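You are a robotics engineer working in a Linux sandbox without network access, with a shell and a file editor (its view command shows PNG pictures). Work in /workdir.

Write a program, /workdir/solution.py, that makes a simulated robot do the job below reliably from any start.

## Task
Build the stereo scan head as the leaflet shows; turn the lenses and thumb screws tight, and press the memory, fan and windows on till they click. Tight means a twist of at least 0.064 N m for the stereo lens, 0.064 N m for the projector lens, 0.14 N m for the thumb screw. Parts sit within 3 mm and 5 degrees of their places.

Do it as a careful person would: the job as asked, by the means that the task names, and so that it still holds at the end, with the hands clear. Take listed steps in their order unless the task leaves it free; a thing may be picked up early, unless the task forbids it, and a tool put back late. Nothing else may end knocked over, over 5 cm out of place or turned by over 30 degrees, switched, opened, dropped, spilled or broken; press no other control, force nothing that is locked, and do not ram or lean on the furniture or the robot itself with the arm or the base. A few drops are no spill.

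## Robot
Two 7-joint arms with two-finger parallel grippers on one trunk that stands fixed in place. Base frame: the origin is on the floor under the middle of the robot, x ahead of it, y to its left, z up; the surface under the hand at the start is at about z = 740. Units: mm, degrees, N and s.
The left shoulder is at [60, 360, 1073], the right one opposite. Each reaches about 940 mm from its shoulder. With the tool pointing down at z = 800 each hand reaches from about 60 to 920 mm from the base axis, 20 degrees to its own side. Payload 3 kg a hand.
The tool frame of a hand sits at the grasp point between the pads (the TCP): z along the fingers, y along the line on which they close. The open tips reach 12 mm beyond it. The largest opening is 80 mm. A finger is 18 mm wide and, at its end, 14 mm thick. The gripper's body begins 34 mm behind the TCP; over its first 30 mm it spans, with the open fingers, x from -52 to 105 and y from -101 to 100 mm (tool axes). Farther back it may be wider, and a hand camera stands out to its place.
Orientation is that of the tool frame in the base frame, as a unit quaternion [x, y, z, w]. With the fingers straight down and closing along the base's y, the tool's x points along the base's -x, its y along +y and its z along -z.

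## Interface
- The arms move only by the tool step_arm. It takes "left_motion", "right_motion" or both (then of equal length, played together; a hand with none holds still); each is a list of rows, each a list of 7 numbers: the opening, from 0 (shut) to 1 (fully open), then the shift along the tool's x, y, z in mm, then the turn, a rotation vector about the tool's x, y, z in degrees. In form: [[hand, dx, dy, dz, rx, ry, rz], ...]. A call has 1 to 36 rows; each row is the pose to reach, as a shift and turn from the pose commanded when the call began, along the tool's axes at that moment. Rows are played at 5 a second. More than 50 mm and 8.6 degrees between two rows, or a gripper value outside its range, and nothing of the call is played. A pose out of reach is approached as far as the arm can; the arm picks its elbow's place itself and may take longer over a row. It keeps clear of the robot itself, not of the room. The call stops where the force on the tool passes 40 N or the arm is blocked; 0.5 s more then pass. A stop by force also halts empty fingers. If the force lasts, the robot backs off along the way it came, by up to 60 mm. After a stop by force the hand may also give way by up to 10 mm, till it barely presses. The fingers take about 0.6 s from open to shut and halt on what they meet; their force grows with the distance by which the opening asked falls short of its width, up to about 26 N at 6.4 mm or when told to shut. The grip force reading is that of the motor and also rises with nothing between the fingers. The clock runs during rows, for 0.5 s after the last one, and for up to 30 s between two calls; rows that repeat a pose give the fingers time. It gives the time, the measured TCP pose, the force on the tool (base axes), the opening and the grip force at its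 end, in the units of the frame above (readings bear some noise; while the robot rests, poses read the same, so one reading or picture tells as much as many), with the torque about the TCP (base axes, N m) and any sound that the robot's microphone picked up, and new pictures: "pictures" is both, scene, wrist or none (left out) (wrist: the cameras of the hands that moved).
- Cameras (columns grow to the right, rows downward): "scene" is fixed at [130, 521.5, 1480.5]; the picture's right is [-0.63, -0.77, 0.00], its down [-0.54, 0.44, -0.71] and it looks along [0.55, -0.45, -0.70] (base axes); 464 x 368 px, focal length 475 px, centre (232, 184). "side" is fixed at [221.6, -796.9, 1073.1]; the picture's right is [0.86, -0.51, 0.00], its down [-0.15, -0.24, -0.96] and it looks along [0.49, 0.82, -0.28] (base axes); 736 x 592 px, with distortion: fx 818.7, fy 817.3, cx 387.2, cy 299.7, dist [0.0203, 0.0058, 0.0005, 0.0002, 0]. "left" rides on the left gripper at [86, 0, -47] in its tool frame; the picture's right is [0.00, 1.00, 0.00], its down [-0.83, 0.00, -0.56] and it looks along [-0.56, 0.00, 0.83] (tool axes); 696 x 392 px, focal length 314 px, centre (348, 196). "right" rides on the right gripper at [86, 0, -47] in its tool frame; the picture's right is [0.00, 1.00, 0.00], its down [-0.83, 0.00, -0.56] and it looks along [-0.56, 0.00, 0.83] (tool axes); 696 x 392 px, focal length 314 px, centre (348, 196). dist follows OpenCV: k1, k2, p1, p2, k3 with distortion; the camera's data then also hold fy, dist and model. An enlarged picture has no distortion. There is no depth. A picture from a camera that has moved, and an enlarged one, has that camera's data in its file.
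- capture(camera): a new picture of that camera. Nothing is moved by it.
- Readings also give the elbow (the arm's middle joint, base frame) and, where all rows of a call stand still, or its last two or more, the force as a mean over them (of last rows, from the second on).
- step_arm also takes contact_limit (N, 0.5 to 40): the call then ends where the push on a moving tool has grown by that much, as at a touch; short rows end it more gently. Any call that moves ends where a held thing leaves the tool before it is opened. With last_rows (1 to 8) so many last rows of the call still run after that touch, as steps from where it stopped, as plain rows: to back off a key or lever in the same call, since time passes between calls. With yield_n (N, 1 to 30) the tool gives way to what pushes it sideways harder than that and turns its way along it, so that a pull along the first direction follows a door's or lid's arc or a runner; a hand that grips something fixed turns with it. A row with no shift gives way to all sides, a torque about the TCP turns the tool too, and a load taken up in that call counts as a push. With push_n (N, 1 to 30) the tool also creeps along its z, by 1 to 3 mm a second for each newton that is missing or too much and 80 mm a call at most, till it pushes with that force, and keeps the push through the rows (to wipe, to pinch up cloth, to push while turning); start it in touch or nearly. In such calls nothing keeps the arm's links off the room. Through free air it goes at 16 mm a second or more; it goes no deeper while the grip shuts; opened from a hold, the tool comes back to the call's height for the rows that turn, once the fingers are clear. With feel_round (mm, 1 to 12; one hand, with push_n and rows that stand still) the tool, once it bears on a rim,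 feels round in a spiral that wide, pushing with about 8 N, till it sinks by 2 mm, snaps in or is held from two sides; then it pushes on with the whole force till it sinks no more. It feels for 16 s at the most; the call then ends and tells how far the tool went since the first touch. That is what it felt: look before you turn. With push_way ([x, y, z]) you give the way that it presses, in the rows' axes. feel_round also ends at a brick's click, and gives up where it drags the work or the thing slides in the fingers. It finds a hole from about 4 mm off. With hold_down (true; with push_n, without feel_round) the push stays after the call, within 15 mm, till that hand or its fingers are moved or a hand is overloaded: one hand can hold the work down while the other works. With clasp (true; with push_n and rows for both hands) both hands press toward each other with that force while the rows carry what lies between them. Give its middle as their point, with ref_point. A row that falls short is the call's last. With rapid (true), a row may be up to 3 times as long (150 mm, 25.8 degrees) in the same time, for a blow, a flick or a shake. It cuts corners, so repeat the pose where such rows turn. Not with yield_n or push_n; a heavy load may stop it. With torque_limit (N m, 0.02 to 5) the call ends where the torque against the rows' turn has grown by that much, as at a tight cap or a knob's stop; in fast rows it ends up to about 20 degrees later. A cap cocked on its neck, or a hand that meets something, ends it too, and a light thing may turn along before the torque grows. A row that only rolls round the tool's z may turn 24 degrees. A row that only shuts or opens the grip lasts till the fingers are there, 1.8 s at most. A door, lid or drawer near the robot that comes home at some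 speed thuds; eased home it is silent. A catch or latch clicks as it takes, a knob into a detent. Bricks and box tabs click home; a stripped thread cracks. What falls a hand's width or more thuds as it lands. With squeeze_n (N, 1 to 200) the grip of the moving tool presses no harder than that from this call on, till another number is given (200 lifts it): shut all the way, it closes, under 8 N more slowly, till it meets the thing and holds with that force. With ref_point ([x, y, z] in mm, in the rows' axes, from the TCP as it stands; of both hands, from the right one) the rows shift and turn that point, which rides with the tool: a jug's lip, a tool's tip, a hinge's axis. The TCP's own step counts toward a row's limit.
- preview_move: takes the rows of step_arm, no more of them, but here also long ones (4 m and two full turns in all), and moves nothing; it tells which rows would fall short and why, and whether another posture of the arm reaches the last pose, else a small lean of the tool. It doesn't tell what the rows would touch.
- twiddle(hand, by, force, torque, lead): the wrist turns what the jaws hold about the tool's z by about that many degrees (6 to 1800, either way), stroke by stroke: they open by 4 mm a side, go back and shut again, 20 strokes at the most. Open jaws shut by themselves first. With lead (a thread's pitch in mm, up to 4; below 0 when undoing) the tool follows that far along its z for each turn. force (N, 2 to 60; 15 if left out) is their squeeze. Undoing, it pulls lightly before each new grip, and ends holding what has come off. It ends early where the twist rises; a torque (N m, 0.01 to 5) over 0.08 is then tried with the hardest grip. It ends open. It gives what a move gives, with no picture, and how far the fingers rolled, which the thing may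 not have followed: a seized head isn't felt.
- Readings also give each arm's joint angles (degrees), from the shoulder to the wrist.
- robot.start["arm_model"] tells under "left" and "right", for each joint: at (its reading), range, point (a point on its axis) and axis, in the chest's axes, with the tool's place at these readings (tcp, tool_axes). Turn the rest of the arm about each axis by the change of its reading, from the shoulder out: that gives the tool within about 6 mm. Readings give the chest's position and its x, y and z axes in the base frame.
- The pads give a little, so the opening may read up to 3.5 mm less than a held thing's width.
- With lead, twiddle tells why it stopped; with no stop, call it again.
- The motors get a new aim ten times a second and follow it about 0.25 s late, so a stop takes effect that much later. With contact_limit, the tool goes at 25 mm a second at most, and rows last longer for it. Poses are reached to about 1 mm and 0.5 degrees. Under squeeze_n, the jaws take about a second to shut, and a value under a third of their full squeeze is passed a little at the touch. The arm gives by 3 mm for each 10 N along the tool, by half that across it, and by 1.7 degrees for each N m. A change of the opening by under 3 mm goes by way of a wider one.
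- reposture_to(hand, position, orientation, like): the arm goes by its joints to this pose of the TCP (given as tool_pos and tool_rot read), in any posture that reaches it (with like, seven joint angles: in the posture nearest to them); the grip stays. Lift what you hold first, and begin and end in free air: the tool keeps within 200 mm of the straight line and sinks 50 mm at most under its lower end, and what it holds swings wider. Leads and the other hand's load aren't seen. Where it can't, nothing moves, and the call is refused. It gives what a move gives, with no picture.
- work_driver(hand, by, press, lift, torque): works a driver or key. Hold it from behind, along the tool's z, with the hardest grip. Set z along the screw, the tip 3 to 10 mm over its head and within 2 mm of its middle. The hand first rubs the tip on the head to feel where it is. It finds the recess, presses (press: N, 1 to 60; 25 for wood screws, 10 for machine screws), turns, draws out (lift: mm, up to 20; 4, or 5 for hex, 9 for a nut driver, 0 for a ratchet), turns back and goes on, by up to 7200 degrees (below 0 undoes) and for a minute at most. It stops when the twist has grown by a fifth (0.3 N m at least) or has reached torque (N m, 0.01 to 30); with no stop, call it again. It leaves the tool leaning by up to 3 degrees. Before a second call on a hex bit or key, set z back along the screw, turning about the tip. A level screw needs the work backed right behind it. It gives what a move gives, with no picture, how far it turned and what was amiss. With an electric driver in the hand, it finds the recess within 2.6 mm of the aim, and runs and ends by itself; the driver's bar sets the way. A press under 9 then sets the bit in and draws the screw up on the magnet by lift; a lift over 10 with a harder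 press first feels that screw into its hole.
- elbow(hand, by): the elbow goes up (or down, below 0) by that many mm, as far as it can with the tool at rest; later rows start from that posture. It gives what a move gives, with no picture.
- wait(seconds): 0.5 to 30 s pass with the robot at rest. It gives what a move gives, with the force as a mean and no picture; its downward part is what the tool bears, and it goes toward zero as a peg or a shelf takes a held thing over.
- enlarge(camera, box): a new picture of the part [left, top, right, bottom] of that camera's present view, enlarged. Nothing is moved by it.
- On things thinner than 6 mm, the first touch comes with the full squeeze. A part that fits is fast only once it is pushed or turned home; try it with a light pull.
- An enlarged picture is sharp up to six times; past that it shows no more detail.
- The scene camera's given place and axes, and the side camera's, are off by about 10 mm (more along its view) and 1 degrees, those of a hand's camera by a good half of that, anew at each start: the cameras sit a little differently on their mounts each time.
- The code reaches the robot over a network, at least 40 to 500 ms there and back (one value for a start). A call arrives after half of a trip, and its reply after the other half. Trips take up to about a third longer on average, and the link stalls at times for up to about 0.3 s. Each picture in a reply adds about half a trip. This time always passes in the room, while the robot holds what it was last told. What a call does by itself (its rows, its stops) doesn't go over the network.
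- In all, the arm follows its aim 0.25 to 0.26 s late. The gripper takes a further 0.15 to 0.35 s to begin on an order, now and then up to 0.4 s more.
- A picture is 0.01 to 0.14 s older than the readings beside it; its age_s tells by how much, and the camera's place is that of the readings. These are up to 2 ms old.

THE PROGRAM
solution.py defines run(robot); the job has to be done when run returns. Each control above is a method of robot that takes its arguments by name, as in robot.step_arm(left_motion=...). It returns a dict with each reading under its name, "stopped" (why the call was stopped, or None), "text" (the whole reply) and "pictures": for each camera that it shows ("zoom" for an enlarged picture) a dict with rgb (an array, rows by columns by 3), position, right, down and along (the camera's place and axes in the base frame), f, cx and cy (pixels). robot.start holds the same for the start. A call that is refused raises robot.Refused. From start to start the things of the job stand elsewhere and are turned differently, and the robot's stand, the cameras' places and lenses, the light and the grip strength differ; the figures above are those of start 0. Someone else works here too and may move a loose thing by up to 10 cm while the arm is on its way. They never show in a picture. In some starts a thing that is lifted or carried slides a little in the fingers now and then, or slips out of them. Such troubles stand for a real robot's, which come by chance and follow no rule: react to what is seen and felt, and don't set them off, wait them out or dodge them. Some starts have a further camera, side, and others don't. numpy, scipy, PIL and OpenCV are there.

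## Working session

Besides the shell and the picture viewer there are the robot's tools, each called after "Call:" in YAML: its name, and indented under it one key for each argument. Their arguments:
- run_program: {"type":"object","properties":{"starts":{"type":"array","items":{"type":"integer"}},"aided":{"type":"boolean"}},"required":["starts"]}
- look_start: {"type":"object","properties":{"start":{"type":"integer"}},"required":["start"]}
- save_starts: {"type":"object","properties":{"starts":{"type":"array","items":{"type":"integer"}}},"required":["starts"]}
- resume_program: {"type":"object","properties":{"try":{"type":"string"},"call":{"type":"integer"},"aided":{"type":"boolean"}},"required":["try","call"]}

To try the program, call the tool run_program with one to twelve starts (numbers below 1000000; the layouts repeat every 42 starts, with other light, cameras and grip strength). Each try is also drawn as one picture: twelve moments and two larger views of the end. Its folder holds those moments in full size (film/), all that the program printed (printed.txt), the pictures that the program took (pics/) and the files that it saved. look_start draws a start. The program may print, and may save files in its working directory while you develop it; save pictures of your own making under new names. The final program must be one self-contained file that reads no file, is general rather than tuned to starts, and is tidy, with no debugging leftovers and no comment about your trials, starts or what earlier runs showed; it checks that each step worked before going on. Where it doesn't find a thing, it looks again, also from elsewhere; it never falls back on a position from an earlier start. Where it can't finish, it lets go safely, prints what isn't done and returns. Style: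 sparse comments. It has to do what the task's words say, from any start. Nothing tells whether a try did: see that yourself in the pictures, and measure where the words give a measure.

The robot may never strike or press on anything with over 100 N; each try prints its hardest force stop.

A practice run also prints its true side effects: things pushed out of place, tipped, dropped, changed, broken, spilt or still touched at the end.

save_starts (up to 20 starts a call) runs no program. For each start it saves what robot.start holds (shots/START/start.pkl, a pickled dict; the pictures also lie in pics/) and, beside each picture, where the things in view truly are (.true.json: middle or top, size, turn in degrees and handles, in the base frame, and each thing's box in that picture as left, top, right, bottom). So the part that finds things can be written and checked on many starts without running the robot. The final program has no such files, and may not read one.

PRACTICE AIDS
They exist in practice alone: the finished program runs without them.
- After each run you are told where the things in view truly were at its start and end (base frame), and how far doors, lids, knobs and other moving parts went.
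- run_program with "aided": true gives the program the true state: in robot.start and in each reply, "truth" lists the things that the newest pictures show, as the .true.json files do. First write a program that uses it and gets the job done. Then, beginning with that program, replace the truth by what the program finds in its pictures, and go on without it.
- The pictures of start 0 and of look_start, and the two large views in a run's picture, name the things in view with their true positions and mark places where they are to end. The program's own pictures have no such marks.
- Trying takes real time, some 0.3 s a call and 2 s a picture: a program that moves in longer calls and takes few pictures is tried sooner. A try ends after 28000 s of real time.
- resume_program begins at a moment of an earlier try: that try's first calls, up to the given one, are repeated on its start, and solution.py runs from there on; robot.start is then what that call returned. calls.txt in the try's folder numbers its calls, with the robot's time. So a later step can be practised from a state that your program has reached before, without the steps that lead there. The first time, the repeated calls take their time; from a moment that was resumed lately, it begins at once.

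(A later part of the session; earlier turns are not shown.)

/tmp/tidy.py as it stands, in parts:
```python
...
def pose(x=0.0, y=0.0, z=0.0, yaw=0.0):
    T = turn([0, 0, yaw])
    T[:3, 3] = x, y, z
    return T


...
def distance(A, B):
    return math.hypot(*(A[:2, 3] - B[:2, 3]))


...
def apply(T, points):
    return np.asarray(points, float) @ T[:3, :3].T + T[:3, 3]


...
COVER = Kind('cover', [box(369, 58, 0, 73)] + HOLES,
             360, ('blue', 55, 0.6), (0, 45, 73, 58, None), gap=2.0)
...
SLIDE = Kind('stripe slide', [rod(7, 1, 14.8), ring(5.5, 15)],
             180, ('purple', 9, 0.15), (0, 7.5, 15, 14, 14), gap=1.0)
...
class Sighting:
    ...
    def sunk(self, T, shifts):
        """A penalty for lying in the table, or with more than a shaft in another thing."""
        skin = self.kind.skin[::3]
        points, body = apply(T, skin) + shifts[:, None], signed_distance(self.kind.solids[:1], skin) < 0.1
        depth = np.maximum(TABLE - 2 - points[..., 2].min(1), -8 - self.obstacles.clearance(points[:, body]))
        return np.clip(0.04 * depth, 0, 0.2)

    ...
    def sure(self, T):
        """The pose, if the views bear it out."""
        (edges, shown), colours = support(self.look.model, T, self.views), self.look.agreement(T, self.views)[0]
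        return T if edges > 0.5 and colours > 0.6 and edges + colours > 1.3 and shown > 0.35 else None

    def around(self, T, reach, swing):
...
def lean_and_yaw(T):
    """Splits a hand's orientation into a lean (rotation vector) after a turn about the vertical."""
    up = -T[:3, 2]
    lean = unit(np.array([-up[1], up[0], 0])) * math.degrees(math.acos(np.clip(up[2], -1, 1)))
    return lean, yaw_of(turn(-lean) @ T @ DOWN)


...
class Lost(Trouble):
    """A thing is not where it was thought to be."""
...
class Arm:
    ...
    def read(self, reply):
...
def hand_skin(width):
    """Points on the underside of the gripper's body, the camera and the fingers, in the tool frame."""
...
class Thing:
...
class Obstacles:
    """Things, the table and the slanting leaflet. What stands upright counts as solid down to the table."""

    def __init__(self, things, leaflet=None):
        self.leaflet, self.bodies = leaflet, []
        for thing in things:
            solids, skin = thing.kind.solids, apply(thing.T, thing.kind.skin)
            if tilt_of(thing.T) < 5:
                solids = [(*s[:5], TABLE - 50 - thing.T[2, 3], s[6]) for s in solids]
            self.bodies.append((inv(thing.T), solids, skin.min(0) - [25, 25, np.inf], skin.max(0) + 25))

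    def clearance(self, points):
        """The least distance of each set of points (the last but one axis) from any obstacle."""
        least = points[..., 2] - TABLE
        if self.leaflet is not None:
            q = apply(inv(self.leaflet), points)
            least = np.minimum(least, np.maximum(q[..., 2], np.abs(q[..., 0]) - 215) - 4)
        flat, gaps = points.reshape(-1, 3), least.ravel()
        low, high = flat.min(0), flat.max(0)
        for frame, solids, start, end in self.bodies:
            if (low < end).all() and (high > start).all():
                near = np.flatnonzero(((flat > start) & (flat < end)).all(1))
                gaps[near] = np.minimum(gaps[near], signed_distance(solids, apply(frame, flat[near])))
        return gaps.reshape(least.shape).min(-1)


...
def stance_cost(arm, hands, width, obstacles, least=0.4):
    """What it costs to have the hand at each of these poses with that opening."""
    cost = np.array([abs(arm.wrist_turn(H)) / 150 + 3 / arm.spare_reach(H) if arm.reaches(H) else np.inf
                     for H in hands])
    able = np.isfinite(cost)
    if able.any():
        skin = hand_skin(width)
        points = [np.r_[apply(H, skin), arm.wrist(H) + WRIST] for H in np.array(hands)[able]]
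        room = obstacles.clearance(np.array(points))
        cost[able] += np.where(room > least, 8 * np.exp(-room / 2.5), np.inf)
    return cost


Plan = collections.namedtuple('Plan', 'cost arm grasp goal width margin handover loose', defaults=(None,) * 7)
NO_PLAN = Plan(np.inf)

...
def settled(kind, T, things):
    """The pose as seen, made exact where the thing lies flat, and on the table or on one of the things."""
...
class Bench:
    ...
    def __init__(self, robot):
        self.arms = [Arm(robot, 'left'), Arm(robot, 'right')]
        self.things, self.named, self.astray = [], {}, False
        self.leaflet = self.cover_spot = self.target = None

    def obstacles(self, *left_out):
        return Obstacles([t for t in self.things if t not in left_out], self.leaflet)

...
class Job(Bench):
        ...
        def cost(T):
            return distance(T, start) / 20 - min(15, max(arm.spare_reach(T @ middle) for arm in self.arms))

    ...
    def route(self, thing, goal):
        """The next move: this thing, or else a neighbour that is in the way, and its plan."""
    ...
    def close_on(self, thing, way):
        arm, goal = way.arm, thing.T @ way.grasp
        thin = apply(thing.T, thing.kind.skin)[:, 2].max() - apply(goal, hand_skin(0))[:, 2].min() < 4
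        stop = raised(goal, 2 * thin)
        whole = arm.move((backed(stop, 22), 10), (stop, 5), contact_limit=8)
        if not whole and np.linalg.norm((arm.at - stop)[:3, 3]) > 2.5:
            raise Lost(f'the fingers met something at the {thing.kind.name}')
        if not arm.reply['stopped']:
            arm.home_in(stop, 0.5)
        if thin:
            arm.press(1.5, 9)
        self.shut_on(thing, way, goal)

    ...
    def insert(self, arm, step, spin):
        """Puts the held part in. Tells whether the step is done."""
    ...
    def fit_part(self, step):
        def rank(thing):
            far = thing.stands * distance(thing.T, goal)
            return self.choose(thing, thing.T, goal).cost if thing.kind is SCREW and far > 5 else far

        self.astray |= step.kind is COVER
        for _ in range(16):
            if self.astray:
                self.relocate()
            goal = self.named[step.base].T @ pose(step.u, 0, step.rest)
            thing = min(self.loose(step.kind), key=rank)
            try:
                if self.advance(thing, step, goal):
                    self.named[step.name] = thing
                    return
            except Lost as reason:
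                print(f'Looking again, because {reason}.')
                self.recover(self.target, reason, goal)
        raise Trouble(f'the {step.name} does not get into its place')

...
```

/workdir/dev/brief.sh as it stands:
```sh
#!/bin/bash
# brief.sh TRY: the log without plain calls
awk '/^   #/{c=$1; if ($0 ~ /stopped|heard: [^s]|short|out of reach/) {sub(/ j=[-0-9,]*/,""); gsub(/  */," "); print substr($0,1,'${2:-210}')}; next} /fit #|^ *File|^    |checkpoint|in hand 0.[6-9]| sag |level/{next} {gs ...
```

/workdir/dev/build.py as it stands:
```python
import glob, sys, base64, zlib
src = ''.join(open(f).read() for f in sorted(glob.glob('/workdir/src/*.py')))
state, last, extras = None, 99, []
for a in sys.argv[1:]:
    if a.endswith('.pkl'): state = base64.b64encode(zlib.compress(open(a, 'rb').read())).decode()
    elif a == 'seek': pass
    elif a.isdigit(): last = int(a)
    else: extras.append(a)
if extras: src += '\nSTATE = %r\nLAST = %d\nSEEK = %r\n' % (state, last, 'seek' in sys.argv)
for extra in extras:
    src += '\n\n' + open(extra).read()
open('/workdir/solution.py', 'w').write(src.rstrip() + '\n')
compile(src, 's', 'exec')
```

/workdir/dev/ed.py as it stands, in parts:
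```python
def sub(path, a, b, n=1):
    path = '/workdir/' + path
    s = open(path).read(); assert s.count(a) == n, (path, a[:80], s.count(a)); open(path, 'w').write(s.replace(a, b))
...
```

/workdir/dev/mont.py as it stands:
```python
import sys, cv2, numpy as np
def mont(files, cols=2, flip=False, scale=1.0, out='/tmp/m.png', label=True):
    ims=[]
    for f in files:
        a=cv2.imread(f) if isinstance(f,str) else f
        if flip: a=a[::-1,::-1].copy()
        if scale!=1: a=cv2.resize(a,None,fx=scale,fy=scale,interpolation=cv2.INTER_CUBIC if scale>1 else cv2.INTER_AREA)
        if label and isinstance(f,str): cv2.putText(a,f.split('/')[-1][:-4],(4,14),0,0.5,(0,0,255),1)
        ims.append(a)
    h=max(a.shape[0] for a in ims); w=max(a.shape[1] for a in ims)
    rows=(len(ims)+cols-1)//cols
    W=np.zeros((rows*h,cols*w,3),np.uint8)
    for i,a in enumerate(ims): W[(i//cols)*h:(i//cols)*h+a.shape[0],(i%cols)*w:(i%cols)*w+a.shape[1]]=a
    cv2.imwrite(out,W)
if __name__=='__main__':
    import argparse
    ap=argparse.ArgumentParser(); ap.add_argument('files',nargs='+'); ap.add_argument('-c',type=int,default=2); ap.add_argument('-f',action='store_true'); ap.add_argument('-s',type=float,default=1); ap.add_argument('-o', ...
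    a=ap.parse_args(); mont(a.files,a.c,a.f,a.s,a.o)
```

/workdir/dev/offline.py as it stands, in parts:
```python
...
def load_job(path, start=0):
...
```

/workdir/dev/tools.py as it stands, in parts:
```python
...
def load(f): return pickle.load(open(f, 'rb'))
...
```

```bash
cd /workdir && bash dev/brief.sh 041_start126 170 | head -24; echo; bash dev/brief.sh 041_start134 170; echo;  bash dev/brief.sh 041_start133 170 | head -22; ls runs/041_start126/*.jpg | tr '\n' ' ' | sed 's#runs/041_start126/##g'; cat src/c_things.py | head -120
```

```text
#39 relocate 0.71 [0.22 0.27] 0.02
#39 cover / cover relay right 2.96 [64.55 0. 70.99] (([34.61, -5.18, 0. ]), -98.50890984352567) 8 58.00 None
#50 cover / cover final right 1.35 [ 0.5 -0. 71.74] (([ 4.94, -0.74, 0. ]), 81.43327784091832) 7 58 None
 #60 step_arm r 3 t=134 p=[696.9 20.5 922.8] F=[-0.5 -0.1 0.4] M=0.020 g=0 w=69.9 heard: thud
#60 DROP 0.94 cover [697.08 21.48 896.1 ] 0.23
#60 LOST dropped on purpose
#68  sighting cover 0.82 0.95 [696.36 22.15 755.96] 0.08 1.00
#68  picture s069 accepted
#68 cover / cover final right 0.15 [ 0. -0. 71.] (([ 0., -0., 0.]), 82.5841341660886) 7 58 None
#89  left [-0.09 -0.5 ] 0.02 0.83
#89 left screw / thumb screw final left 6.31 [ 1.98 -1.98 31.42] (([ 9.09, -11.93, 0. ]), 37.30510481165879) 7 21.20 None
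#100 DROP 0.93 thumb screw [678.24 198.4 881.21] 0.23
#100 LOST dropped on purpose
#107  place thumb screw 0.32 [702.24 222.4 754. ]
#113  sighting thumb screw 0.52 0.94 [696.98 190.1 746.34] 81.37 0.44
#113  picture s114 accepted
#119  sighting thumb screw 0.24 0.86 [697.87 216.82 770.6 ] 166.74 0.77
#119  picture s120 rejected
#119  place thumb screw 0.25 [732.24 216.4 742. ]
#125  sighting thumb screw 0.39 0.90 [706.23 200.56 747.99] 76.87 0.71
#125  picture s126 rejected
#131  sighting thumb screw 0.50 0.95 [699.93 190.1 746.84] 80.00 0.47
#131  picture s132 accepted
#131 left screw / fan relay left 4.90 [-0. 0. 16.] (([0., 0., 0.]), -79.07407739011254) 7 32.70 None

#46 relocate 0.65 [-0.15 -0.09] 0.03
#46 cover / cover relay left 2.94 [-64.55 0. 70.99] (([-34.72, -4.43, 0. ]), 97.27728356466012) 8 58.00 None
#57 cover / cover final right 2.27 [ 1.13 -0. 72.38] (([9.92, 1.28, 0. ]), 97.38244112284374) 7 58 None
#67 DROP 0.83 cover [709.77 -6.45 900.4 ] 0.33
#67 LOST dropped on purpose
#74  sighting cover 0.31 0.96 [732.9 -1.42 759.45] 45.22 0.91
#74  picture s075 rejected
#82  sighting cover 0.50 0.92 [732.27 -5.04 756.49] 42.15 0.42
#82  picture s083 rejected
#82 TROUBLE Traceback (most recent call last):
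#82 <run_path>.Lost: dropped on purpose
#82 
#82 During handling of the above exception, another exception occurred:
#82 
#82 Traceback (most recent call last):
#82 <run_path>.Trouble: the cover is nowhere to be seen
#82 

#36 projector / pattern projector final right 1.71 [-0. -0. 25.] (([ 0., -0., 0.]), 35.168493406989995) 7 38 None
#49 DROP 1.00 pattern projector [672.39 -27.93 822.3 ] 0.41
#49 LOST dropped on purpose
#56  sighting pattern projector 0.81 0.96 [672. -24.83 761.89] 13.50 1.00
#56  picture s057 accepted
#56 projector / pattern projector relay left 1.22 [-2.22 0. 26.84] (([ 2.58, -9.99, 0. ]), -75.52220984411225) 7 41.30 None
#59  still there 0.89 0.59
#72 projector / pattern projector final left 1.28 [-0. 0. 25.] (([-0., -0., 0.]), -89.92549599029495) 7 42 None
#89  left [-0.55 -0.33] 0.16 0.87
#89 slide / stripe slide final right 7.64 [ 0.39 -0.68 20.24] (([ 2.5 , -4.33, 0. ]), 29.999999997873264) 7 14 None
#92 slide / stripe slide final right 7.76 [-0. -0.79 20.24] (([ 2.86, -4.1 , 0. ]), 34.910937844929755) 7 14 None
#101  in hand 0.00
#105 DROP 0.80 stripe slide [718.7 -93.75 829.2 ] 0.11
#105 LOST dropped on purpose
#112  place stripe slide 0.41 [700.7 -69.75 760. ]
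#118  sighting stripe slide 0.93 0.93 [701.47 -69.38 755.93] 0.30 0.94
#118  picture s119 accepted
#118 slide / stripe slide relay right 9.86 [ 1.2 1.2 20.88] (([-3.24, 9.46, 0. ]), 18.893311406299983) 3.50 14 None
#120 slide / stripe slide relay right 9.28 [ 0. -0. 19.5] (([-0., 0., 0.]), 29.769371891237252) 7 14 None
 #124 step_arm r 10 {'contact_limit': 8} t=268 p=[702.1 -69.2 792.2] F=[-0.2 -0.1 0.6] M=-0.020 g=0 w=27.7 stopped in row 7 (right hand): the force on the tool changed by
#124 LOST the fingers met something at the stripe slide
#131  place stripe slide 0.42 [701.45 -69.32 760. ]
s069.jpg s114.jpg s120.jpg s126.jpg s132.jpg s182.jpg s230.jpg v040.jpg v042.jpg v053.jpg v057.jpg v073.jpg v077.jpg v080.jpg v090.jpg v093.jpg v097.jpg v134.jpg v139.jpg v142.jpg v149.jpg v153.jpg v156.jpg v164.jpg v171.jpg v184.jpg v187.jpg v190.jpg v191.jpg v206.jpg v208.jpg v212.jpg v233.jpg v237.jpg v240.jpg v241.jpg v257.jpg # ---------------------------------------------------------------- the kit

class Kind:
    """A sort of part. `period` is the turn after which it looks the same (0: round). `cue` is its colour, the height
    at which that shows and the least share of the outline that it fills. `grip` is the place along x, the lowest and
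    highest level for the pads, and the widths across y and, if it may be held that way too, across x."""

    def __init__(self, name, shapes, period, cue, grip=None, mute=(), gap=1.5):
        self.name, self.period, self.cue, self.grip = name, period, cue, grip
        self.model = Model(shapes, mute, gap)
        self.solids = self.model.solids
        self.round = all(s[0] == 'rod' for s in self.solids)
        self.height = max(s[6] for s in self.solids)
        self.radius = max(math.hypot(abs(x) + a, abs(y) + b) if shape == 'box' else abs(x) + a
                          for shape, x, y, a, b, _, _ in self.solids)
        self.skin = np.concatenate([p for s in self.solids for z in s[5:] for p, _ in outline(s, z, 4)])


def pocket(w, d, x):
    return [box(w + 6.7, d + 6.7, 16, 23, x), rect(w + 2.8, d + 2.8, 23, x)]


def window(name, outer, inner, colour):
    return Kind(name, [rod(outer, 5, 13), ring(inner, 13)],
                0, (colour, 11, 0.3), (0, 7.2, 13, 2 * outer, 2 * outer), [rod(outer - 5, 0, 5)])


STANDOFFS = [rod(3.75, 16, 24.8, x, y) for x, y in ((-96, -16), (-96, 16), (-28, 9), (-28, -16))]
TRIM = [rect(300, 5.5, 16, 0, -35.75)] + STANDOFFS
CHASSIS = Kind('chassis', TRIM + [box(379.4, 77.4, 0, 16), rod(11.4, 16, 26, 89), ring(9.4, 26, 89)]
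               + pocket(30, 30, -125) + pocket(30, 30, 125) + pocket(38, 42, 18) + pocket(22, 22, 58)
               + [s for k in (-1, 1) for s in (rod(7, 28, 83.7, 170 * k), box(15, 50.8, 16, 22, 173.4 * k))],
               360, ('blue', 16, 0), None, [box(11, 45, 22, 28, 173.4 * k) for k in (-1, 1)], 2.0)
HOLES = [ring(r, 73, x) for r, x in ((2.6, -170), (14, -125), (16, 18), (9, 58), (14, 125), (2.6, 170))]
COVER = Kind('cover', [box(369, 58, 0, 73)] + HOLES,
             360, ('blue', 55, 0.6), (0, 45, 73, 58, None), gap=2.0)
BOARD = Kind('processor board', [box(78, 42, 0, 1.6), box(33.6, 33.6, 1.6, 11, -13), box(8.1, 37.1, 1.6, 9.3, 22),
                                 ring(2.15, 1.6, -34, -16), ring(2.15, 1.6, 34, 9)],
             360, ('green', 2, 0.2), (-13, 3, 11, 33.6, None))
SINK = Kind('heat sink', [box(28, 27.8, 1, 20)],
            180, ('orange', 15, 0.35), (0, 9.5, 20, 28, 28), gap=1.0)
FAN = Kind('fan', [box(32.7, 32.7, 0, 12), ring(5, 12.6)],
           90, ('black', 10, 0.5), (0, 2, 12, 32.7, 32.7))
MEMORY = Kind('memory module', [box(3, 32, 0, 24)],
              180, ('blue', 16, 0.15), (0, 10, 24, None, 3), gap=1.0)
SCREW = Kind('thumb screw', [rod(10.6, 15.2, 24.4), rod(2, 0.8, 12)],
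             0, ('white', 24, 0), (0, 13.5, 24.4, 21.2, 21.2), [rod(5.3, 12, 15.2)], 1.0)
RACK = Kind('rack', [box(100, 48, 0, 18.2, -38), box(10.8, 39.7, 18.2, 25)],
            360, ('blue', 34, 0), gap=2.0)
FULL_RACK = Kind('rack', RACK.solids + [box(3, 32, 25, 42), rod(10.6, 21.4, 30.6, -36), rod(10.6, 21.4, 30.6, -76)],
                 360, ('blue', 34, 0.02))
PROJECTOR = Kind('pattern projector', [box(37.3, 41.3, 0.9, 24), rod(11, 24, 30)],
                 180, ('yellow', 18, 0.4), (0, 9, 23.8, 42, 38))
CAMERA = Kind('camera module', [box(29.3, 29.3, 0.9, 26.4), rod(15, 26.6, 31.8), ring(12.9, 31.8)],
              90, ('red', 16, 0.08), (0, 9, 26, 30, 30))
SLIDE = Kind('stripe slide', [rod(7, 1, 14.8), ring(5.5, 15)],
             180, ('purple', 9, 0.15), (0, 7.5, 15, 14, 14), gap=1.0)
LENS = Kind('stereo lens', [rod(14.9, 3.6, 34), ring(12.2, 34)],
            0, ('black', 20, 0.4), (0, 21, 34, 29.5, 29.5), [rod(12.5, 0, 3.6)])
BEAM_LENS = Kind('projector lens', [rod(15.5, 0, 34), ring(11.8, 34)],
                 0, ('dark', 34, 0.05), (0, 21, 34, 31, 31))
CARTRIDGE = Kind('drying cartridge', [rod(8, 0, 29.8)],
                 0, ('orange', 18, 0.5), (0, 14, 30, 16, 16), gap=1.0)
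TEXTURE = Kind('texture camera', [box(21.5, 21.5, 0.8, 40), rod(7, 40, 57)],
               90, ('green', 24, 0.25), (0, 20, 40, 22, 22))
RED = window('red window', 18.5, 11.5, 'red')
GREEN = window('green window', 13.5, 6.6, 'green')
WHITE = window('white window', 20.5, 13.6, 'white')
RACKED = MEMORY, SCREW  # these cannot stand by themselves

LEAFLET = Model([rect(420, 300, 0, 0, 150)] + [rect(w, 262.5, 0, 0, 138.8) for w in (201.7, 403.4)]
                + [rect(403.4, 87.5, 0, 0, 138.8), rect(0, 262.5, 0, 0, 138.8)], gap=6.0)

HUES = {'red': (-20, 11), 'orange': (11, 36), 'yellow': (36, 62), 'green': (85, 165), 'blue': (198, 238),
        'purple': (250, 300)}


# ---------------------------------------------------------------- finding things

def colour_mask(view, colour):
    if colour not in view.masks:
        hue, saturation, value = view.hsv
        if colour in ('dark', 'black'):
            mask = (value < (0.62 if colour == 'dark' else 0.38)) & ((saturation < 0.45) | (value < 0.25))
        elif colour == 'white':
            level = cv2.medianBlur(np.clip(value * 128, 0, 255).astype(np.uint8), 81) / 128
            mask = (value > 1.12 * level) & (saturation < 0.2)
        else:
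            low, high = HUES[colour]
            mask = ((hue - low) % 360 < high - low) & (saturation > 0.38) & (value > 0.15)
        view.masks[colour] = mask.astype(np.uint8)
    return view.masks[colour]


def colour_share(kind, T, views, colour):
    """How much of the thing's outline has the colour, in the view that shows most."""
    shares = [0.0]
    for v in views:
        points = apply(T, kind.skin)
        if v.shows(points).mean() > 0.6:
            inside = np.zeros(v.size[::-1], np.uint8)
            cv2.fillConvexPoly(inside, cv2.convexHull(np.round(v.project(points)).astype(np.int32)), 1)
            shares.append(colour_mask(v, colour)[inside > 0].mean())
    return max(shares)


def right_colour(kind, T, views):
    if kind is BEAM_LENS and colour_share(kind, T, views, 'black') > 0.45:
        return False
    return kind.radius > 100 or colour_share(kind, T, views, kind.cue[0]) >= kind.cue[2]


def plan_view(view, colour, z):
    """The colour's mask as seen from above at height z, 1 mm a pixel, and the place of its first pixel."""
    corner = np.array([440.0, -620.0])
    xs, ys = corner[0] + np.arange(540), corner[1] + np.arange(1240)
    grid = np.stack(np.meshgrid(xs, ys, [z], indexing='ij'), -1)[:, :, 0]
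    uv = view.project(grid)
    near = np.linalg.norm(grid - view.camera[:3, 3], axis=-1) < 2.6 * (view.camera[2, 3] - z)
    inside = near & ((uv >= 0) & (uv < view.size - 1)).all(-1)
```

```bash
cd /workdir && python3 dev/mont.py runs/041_start133/s138.jpg runs/041_start126/s132.jpg runs/041_start134/s*.jpg -c 1 -s 1.4
```

```text
(no output)
```

View /tmp/m.png

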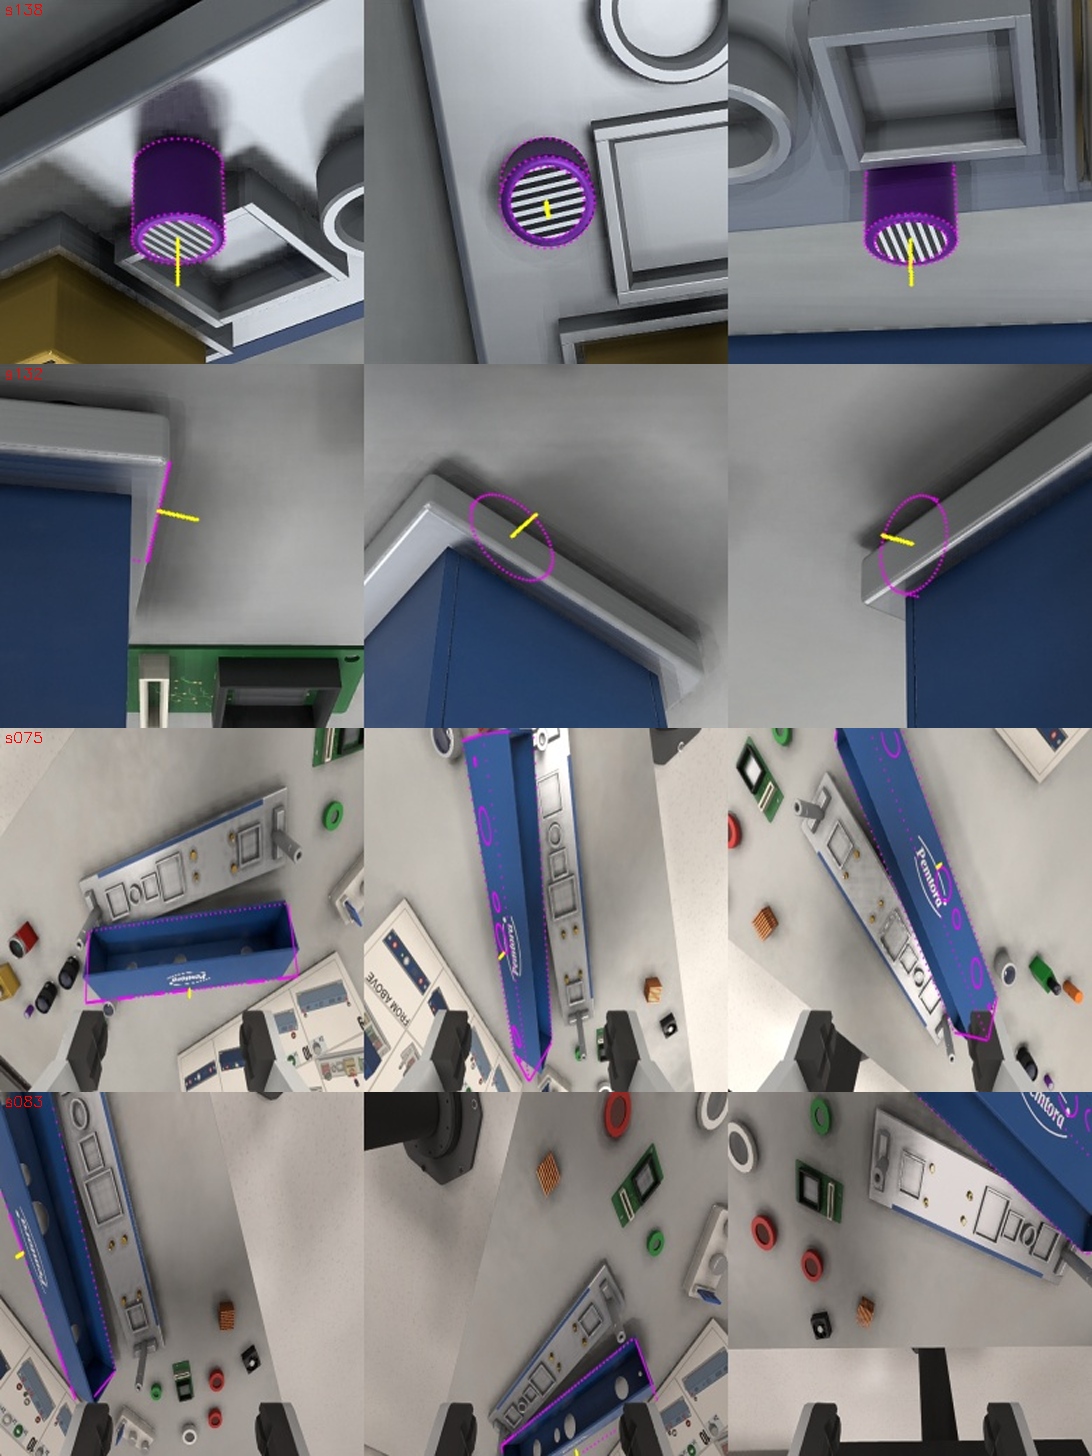

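```bash
cd /workdir && grep -h -A1 "sighting" runs/041*/log.txt | grep -v "^--" | paste - - | grep accepted | sed 's/\[.*\]//' | awk '{$1=""; print}' | sort | cut -c1-100; cat dev/t_again.py; grep -h "LOST the .* has left" runs/0{29,31,32,33,34,35,36,37,38}_*/log.txt | sort | uniq -c
```

```text
 camera module 0.75 0.90 0.71 1.00 picture s315 accepted
 cover 0.80 0.92 11.58 0.91 picture s068 accepted
 cover 0.82 0.95 0.08 1.00 picture s069 accepted
 drying cartridge 0.63 0.82 2.01 1.00 picture s155 accepted
 fan 0.66 0.95 89.80 0.96 picture s229 accepted
 fan 0.66 0.97 87.65 1.00 picture s192 accepted
 fan 0.75 0.98 0.65 1.00 picture s252 accepted
 fan 0.76 0.98 87.58 0.88 picture s186 accepted
 fan 0.77 0.98 0.79 1.00 picture s261 accepted
 fan 0.81 0.98 1.78 1.00 picture s299 accepted
 fan 0.81 0.99 0.49 1.00 picture s214 accepted
 fan 0.82 0.99 179.60 0.96 picture s213 accepted
 fan 0.83 0.99 0.41 1.00 picture s273 accepted
 fan 0.84 0.98 0.89 1.00 picture s237 accepted
 green window 0.85 0.98 0.42 1.00 picture s304 accepted
 green window 0.90 1.00 0.38 1.00 picture s230 accepted
 heat sink 0.52 0.88 94.88 0.92 picture s123 accepted
 heat sink 0.79 0.96 2.11 1.00 picture s095 accepted
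 heat sink 0.80 0.91 0.21 1.00 picture s143 accepted
 heat sink 0.81 0.95 0.19 1.00 picture s157 accepted
 memory module 0.75 0.77 0.55 1.00 picture s145 accepted
 memory module 0.75 0.87 112.46 0.89 picture s130 accepted
 memory module 0.77 0.86 113.70 0.88 picture s107 accepted
 memory module 0.80 0.85 113.35 0.89 picture s101 accepted
 memory module 0.83 0.89 109.84 1.00 picture s195 accepted
 memory module 0.83 0.92 24.30 1.00 picture s212 accepted
 memory module 0.84 0.87 91.73 0.86 picture s150 accepted
 memory module 0.84 0.94 88.57 0.91 picture s212 accepted
 pattern projector 0.72 0.90 0.72 1.00 picture s069 accepted
 pattern projector 0.77 0.95 0.76 1.00 picture s052 accepted
 pattern projector 0.81 0.96 13.50 1.00 picture s057 accepted
 processor board 0.57 0.89 30.90 0.96 picture s065 accepted
 processor board 0.76 0.96 11.60 1.00 picture s053 accepted
 processor board 0.79 0.92 0.54 1.00 picture s054 accepted
 processor board 0.82 0.95 25.21 1.00 picture s083 accepted
 processor board 0.83 0.95 25.32 1.00 picture s077 accepted
 processor board 0.85 0.87 0.14 1.00 picture s078 accepted
 projector lens 0.50 0.80 28.28 0.92 picture s279 accepted
 projector lens 0.62 0.81 179.24 1.00 picture s167 accepted
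 projector lens 0.76 0.79 15.44 1.00 picture s285 accepted
 projector lens 0.78 0.83 90.63 0.89 picture s180 accepted
 stereo lens 0.60 0.77 26.69 0.48 picture s380 accepted
 stereo lens 0.70 0.92 89.70 1.00 picture s094 accepted
 stereo lens 0.72 0.88 0.40 1.00 picture s122 accepted
 stereo lens 0.72 0.91 90.35 1.00 picture s419 accepted
 stereo lens 0.74 0.86 0.39 1.00 picture s440 accepted
 stripe slide 0.85 0.93 0.69 1.00 picture s113 accepted
 stripe slide 0.91 0.92 0.69 0.95 picture s254 accepted
 stripe slide 0.91 0.93 0.22 0.94 picture s216 accepted
 stripe slide 0.91 0.93 0.72 0.94 picture s138 accepted
 stripe slide 0.91 0.93 0.74 0.94 picture s197 accepted
 stripe slide 0.92 0.93 0.85 0.94 picture s235 accepted
 stripe slide 0.92 0.94 0.44 0.94 picture s157 accepted
 stripe slide 0.93 0.93 0.30 0.94 picture s119 accepted
 stripe slide 0.93 0.94 0.39 0.94 picture s178 accepted
 texture camera 0.78 0.94 0.54 1.00 picture s211 accepted
 thumb screw 0.50 0.95 80.00 0.47 picture s132 accepted
 thumb screw 0.52 0.94 81.37 0.44 picture s114 accepted
 thumb screw 0.61 0.83 88.46 1.00 picture s122 accepted
 thumb screw 0.63 0.83 89.53 1.00 picture s147 accepted
 thumb screw 0.65 0.90 2.61 1.00 picture s209 accepted
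 thumb screw 0.71 0.97 56.85 0.76 picture s161 accepted
 white window 0.86 1.00 0.22 0.94 picture s182 accepted
 white window 0.91 1.00 0.24 1.00 picture s251 accepted
import os; os.environ['OMP_NUM_THREADS']=os.environ['OPENBLAS_NUM_THREADS']='1'
exec(open('/workdir/dev/offline.py').read())
import multiprocessing, time
def one(p):
    global note
    said = []; note = lambda *a: said.append(a)
    run, n = p.rsplit('/s', 1); n = int(n[:-4])
    ck = max(int(c.split('_')[-1][:-4]) for c in glob.glob(run + '/ck_*.pkl') if int(c.split('_')[-1][:-4]) < n)
    job = load_job('%s/ck_%03d.pkl' % (run, ck))
    name, views, point, old = pickle.load(open(p, 'rb')); views = [View(*v) for v in views]
    kind = [k for k in LIKENESS if k.name == name][0]
    t0 = time.time(); T = Sighting(kind, views, point, job.obstacles()).recognise(pose(*point - [0, 0, kind.height / 2], -90))
    _, _, e, c, at, tilt, shown = said[-1]
    s = '%s %s old %s %.0f new %.2f %.2f %s %.0f %s' % (p, name, old[:3, 3], tilt_of(old), e, c, at, tilt, 'rej' if T is None else 'ACC') + ' shown %.2f %.0fs' % (shown, time.time() - t0)
    if T is not None: T = settled(kind, T, job.things); s += ' %s %.1f' % (T[:3, 3], tilt_of(T))
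    return s
with multiprocessing.Pool(2) as pool:
    for r in pool.imap(one, sys.argv[1:]): print(r, flush=True)
      8 LOST the camera module has left the fingers
      3 LOST the cover has left the fingers
      2 LOST the drying cartridge has left the fingers
      1 LOST the green window has left the fingers
      2 LOST the heat sink has left the fingers
      2 LOST the pattern projector has left the fingers
      2 LOST the processor board has left the fingers
      1 LOST the projector lens has left the fingers
      2 LOST the red window has left the fingers
      6 LOST the stereo lens has left the fingers
      3 LOST the stripe slide has left the fingers
      2 LOST the texture camera has left the fingers
      9 LOST the thumb screw has left the fingers
```

```bash
cd /workdir && python3 - <<'E'
import sys; sys.path.insert(0,'dev')
from ed import *
sub('src/c_x_fallen.py', """        return T if edges > 0.5 and colours > 0.6 and edges + colours > 1.3 and shown > 0.35 else None
""", """        edges -= self.sunk(T, np.zeros((1, 3)))[0] * (self.kind is not COVER)
        return T if edges > 0.5 and colours > 0.6 and edges + colours > 1.3 and edges * shown > 0.27 else None
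""")
sub('src/e_plan.py', '''    """Things, the table and the slanting leaflet. What stands upright counts as solid down to the table."""

    def __init__(self, things, leaflet=None):
        self.leaflet, self.bodies = leaflet, []
''', '''    """Things, the table and the slanting leaflet. What stands upright counts as solid down to the table.
    `bumps` are poses and openings of a hand on the way to which it has met something."""

    def __init__(self, things, leaflet=None, bumps=()):
        self.leaflet, self.bumps, self.bodies = leaflet, bumps, []
''')
sub('src/e_plan.py', """        cost[able] += np.where(room > least, 8 * np.exp(-room / 2.5), np.inf)
    return cost
""", """        cost[able] += np.where(room > least, 8 * np.exp(-room / 2.5), np.inf)
    for B, opening in obstacles.bumps:
        cost += [5 * (abs(width - opening) < 3 and distance(H, B) < 6 and abs(H[:3, 1] @ B[:3, 1]) > 0.98)
                 for H in hands]
    return cost
""")
sub('src/f_job.py', "self.things, self.named, self.astray = [], {}, False", "self.things, self.bumps, self.named, self.astray = [], [], {}, False")
sub('src/f_job.py', "if t not in left_out], self.leaflet)", "if t not in left_out], self.leaflet, self.bumps)")
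sub('src/f_job.py', """            raise Lost(f'the fingers met something at the {thing.kind.name}')
""", """            self.bumps.append((goal, arm.opening))
            raise Lost(f'the fingers met something at the {thing.kind.name}')
""")
sub('src/f_job.py', """        self.astray |= step.kind is COVER
        for _ in range(16):
""", """        self.astray |= step.kind is COVER
        self.bumps.clear()
        for _ in range(16):
""")
E
python3 dev/final.py /tmp/tidy.py
cat > /tmp/bump.py <<'E'
exec(open('/workdir/dev/offline.py').read())
job = load_job('runs/041_start133/ck_%03d.pkl' % int(sys.argv[1]))
name, views, point, T = pickle.load(open('runs/041_start133/s138.pkl', 'rb'))
t = Thing(SLIDE, settled(SLIDE, T, job.things)); t.T = pose(*t.T[:3, 3], -76); job.things.append(t)
goal = job.named['projector'].T @ pose(0, 0, 23.5)
for i in range(5):
    _, way = job.route(t, goal)
    H = t.T @ way.grasp; w = min(80, way.width + 2 * way.margin)
    print(way.arm.side, way.cost, way.grasp[:3, 3], lean_and_yaw(H), way.margin, job.obstacles(t).clearance(apply(H, hand_skin(w))))
    job.bumps.append((H, w))
E
ls runs/041_start133/ck*; python3 /tmp/bump.py 126;  python3 dev/t_again.py runs/041_start126/s114.pkl runs/041_start126/s132.pkl runs/041_start132/s{122,147,161,209}.pkl runs/041_start133/s{279,285}.pkl runs/041_start127/s380.pkl
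```

```text
2316 lines
runs/041_start133/ck_036.pkl
runs/041_start133/ck_057.pkl
runs/041_start133/ck_090.pkl
runs/041_start133/ck_107.pkl
runs/041_start133/ck_126.pkl
runs/041_start133/ck_145.pkl
runs/041_start133/ck_166.pkl
runs/041_start133/ck_185.pkl
runs/041_start133/ck_204.pkl
runs/041_start133/ck_223.pkl
runs/041_start133/ck_242.pkl
runs/041_start133/ck_267.pkl
runs/041_start133/ck_285.pkl
runs/041_start133/ck_320.pkl
right 9.290353037840259 [ 0.  -0.  19.5] (array([ 0., -0.,  0.]), 28.999999999999996) 7 0.49999149442624
right 9.541489647758437 [ 0.    2.73 21.42] (array([-3.63, 14.55,  0.  ]), 13.999999999999984) 3.5 2.8293653735897806
right 10.721671397888954 [ 0.    1.7  20.88] (array([-2.42,  9.7 ,  0.  ]), 13.999999999999984) 7 0.6717127782138324
right 10.790354380237048 [ 0.  -0.  19.5] (array([ 0., -0.,  0.]), 28.999999999999996) 3.5 0.4999909820508037
right 11.2066856382459 [ 1.93 -1.93 21.42] (array([12.86, -7.73,  0.  ]), 58.99999999999999) 7 0.4999902489271335
runs/041_start126/s114.pkl thumb screw old [696.98 190.1  746.34] 81 new 0.52 0.94 [696.98 190.1  746.34] 81 rej shown 0.44 8s
runs/041_start126/s132.pkl thumb screw old [699.93 190.1  746.84] 80 new 0.50 0.95 [699.93 190.1  746.84] 80 rej shown 0.47 8s
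runs/041_start132/s122.pkl thumb screw old [669.78 162.73 840.09] 88 new 0.61 0.83 [669.78 162.73 840.09] 88 ACC shown 1.00 7s [669.78 162.73 839.4 ] 90.0
runs/041_start132/s147.pkl thumb screw old [669.77 162.77 840.12] 90 new 0.63 0.83 [669.77 162.77 840.12] 90 ACC shown 1.00 8s [669.77 162.77 839.4 ] 90.0
runs/041_start132/s161.pkl thumb screw old [598.18 -10.48 888.61] 57 new 0.70 0.97 [598.26 -10.45 888.6 ] 57 ACC shown 0.76 7s [598.18 -10.87 889.31] 60.7
runs/041_start132/s209.pkl thumb screw old [ 576.43 -176.09  741.11] 3 new 0.65 0.90 [ 576.43 -176.09  741.11] 3 ACC shown 1.00 7s [ 576.17 -175.6   740.  ] 0.0
runs/041_start133/s279.pkl projector lens old [672.02 -29.24 784.78] 28 new 0.50 0.80 [672.02 -29.24 784.78] 28 ACC shown 0.92 8s [672.02 -29.24 784.78] 28.3
runs/041_start133/s285.pkl projector lens old [677.99 -33.31 783.97] 15 new 0.57 0.78 [672.25 -30.63 785.19] 27 ACC shown 1.00 8s [672.25 -30.63 785.19] 27.5
runs/041_start127/s380.pkl stereo lens old [694.39 135.47 787.89] 27 new 0.60 0.77 [694.39 135.47 787.89] 27 ACC shown 0.48 9s [694.39 135.47 787.89] 26.7
```

```bash
cd /workdir && bash dev/brief.sh 041_start127 150 | tail -n +8 | grep -v "picture\|place " | cut -c1-150 | head -70
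```

```text
#100  sighting memory module 0.80 0.85 [693.23 21.36 766.73] 113.35 0.89
#106  sighting memory module 0.77 0.86 [692.98 21.68 766.89] 113.70 0.88
#106 memory / memory module handover right 12.21 [10.32 0. 16.42] (([-0.02, -1.62, 0. ]), 89.41383431451574) 7 32.00 None
#110  still there 0.87 0.33
#115 LOST the memory module is not gripped
#129  sighting memory module 0.75 0.87 [693.33 21.6 766.83] 112.46 0.89
#129 memory / memory module handover left 12.24 [9.25 0. 5.18] (([40. , -0.48, 0. ]), -90.01643189176377) 7 32.00 None
#131  still there 0.86 0.47
#149  sighting memory module 0.84 0.87 [600.24 10.88 895.64] 91.73 0.86
#149  seen in hand [ 1.52 -0.6 0.35] [ 0.24 -0.74 0. ]
#184  left [ 0.2 -0.63] 0.50 0.93
#184 fan / fan final left 4.49 [-0. 0. 16.] (([0., 0., 0.]), -120.08035727028542) 7 32.70 None
#199 DROP 0.91 fan [662.66 135.39 830.6 ] 0.16
#199 LOST dropped on purpose
#212  sighting fan 0.82 0.99 [616.78 113.68 752.67] 179.60 0.96
#212 fan / fan handover left 6.40 [-0. 0. -4.5] (([0., 0., 0.]), 2.511528825052984) 7 32.70 None
#215  still there 0.95 0.40
#228  sighting fan 0.66 0.95 [599.89 7.59 893.68] 89.80 0.96
#228  seen in hand [ 0.52 0.17 -0.49] [ 0.61 -1.36 -0.55]
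#243 fan / fan final left 4.65 [-0. 0. 16.] (([ 0., -0., 0.]), 1.2722167821707921e-14) 7 32.70 None
#245 LOST the fan is not where it was
#260  sighting fan 0.77 0.98 [522.65 -83.72 739.95] 0.79 1.00
#260 fan / fan final left 4.69 [-0. 0. 16.] (([-0., -0., 0.]), -0.16470606404507168) 7 32.70 None
#280  left [0.56 0.46] 0.26 0.87
#280 left camera / camera module relay right 1.24 [-0. -0. 25.] (([-0., 0., 0.]), -20.56939612116689) 7 30 None
#296 left camera / camera module final left 1.44 [-0. 0. 27.] (([-0., -0., 0.]), -87.25009340963149) 7 30 None
#307 DROP 1 camera module [689.37 146.42 812.7 ] 0.16
#307 LOST dropped on purpose
#314  sighting camera module 0.75 0.90 [687.57 146.94 755.21] 0.71 1.00
#314 left camera / camera module final left 2.53 [-0. 0. 27.] (([-0., -0., 0.]), -85.6046059842318) 7 30 None
#333  left [-0.46 0.64] 0.13 0.90
#333 left lens / stereo lens final right 1.40 [ 0.47 -0.27 33.74] (([ 4.33, -2.5 , 0. ]), 60.000000010924296) 7 29.50 None
#344 DROP 0.91 stereo lens [702.69 107.4 849.5 ] 0.04
#344 LOST dropped on purpose
#361  sighting stereo lens 0.19 0.33 [699.55 222.11 778.43] 157.26 0.86
#367  sighting stereo lens 0.21 0.35 [693.63 219.82 778.67] 150.64 0.91
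#373  sighting stereo lens 0.55 0.92 [716.55 125.81 807.64] 123.04 0.26
#379  sighting stereo lens 0.60 0.77 [694.39 135.47 787.89] 26.69 0.48
#379 left lens / stereo lens relay left 0.53 [ 7.57 -0. 33.88] (([-0., 0., 0.]), -51.0668957489045) 7 29.80 None
#381  still there 0.73 0.78
#386  in hand 0.57
#395 left lens / stereo lens final left 0.14 [ 0. -0. 33.] (([-0., 0., 0.]), -90.01877985273585) 7 29.50 None
 #405 step_arm l 17 t=986 p=[550.1 51. 857.3] F=[-0.4 0.6 -0.5] M=-0.010 g=27 w=0.3 stopped in row 8 (left hand): the held thing left the tool; the co
#405 LOST the stereo lens has left the fingers
#418  sighting stereo lens 0.72 0.91 [543.66 2.64 755. ] 90.35 1.00
#418 left lens / stereo lens relay left 5.14 [10.71 -0. 31.18] (([-3.05, 49.91, 0. ]), 3.5001935394721793) 7 29.80 None
#421  still there 0.85 0.64
#439  sighting stereo lens 0.74 0.86 [518.52 1.72 739.36] 0.39 1.00
#439 left lens / stereo lens final left 0.12 [-0. 0. 33.] (([-0., -0., 0.]), -87.15478517054989) 7 29.50 None
#458 UNTIGHTENED [-0.93 0.76 0. ]
```

```bash
cd /workdir && python3 dev/build.py dev/x_run.py && cp -r src old/src_v12
```

```text
(no output)
```

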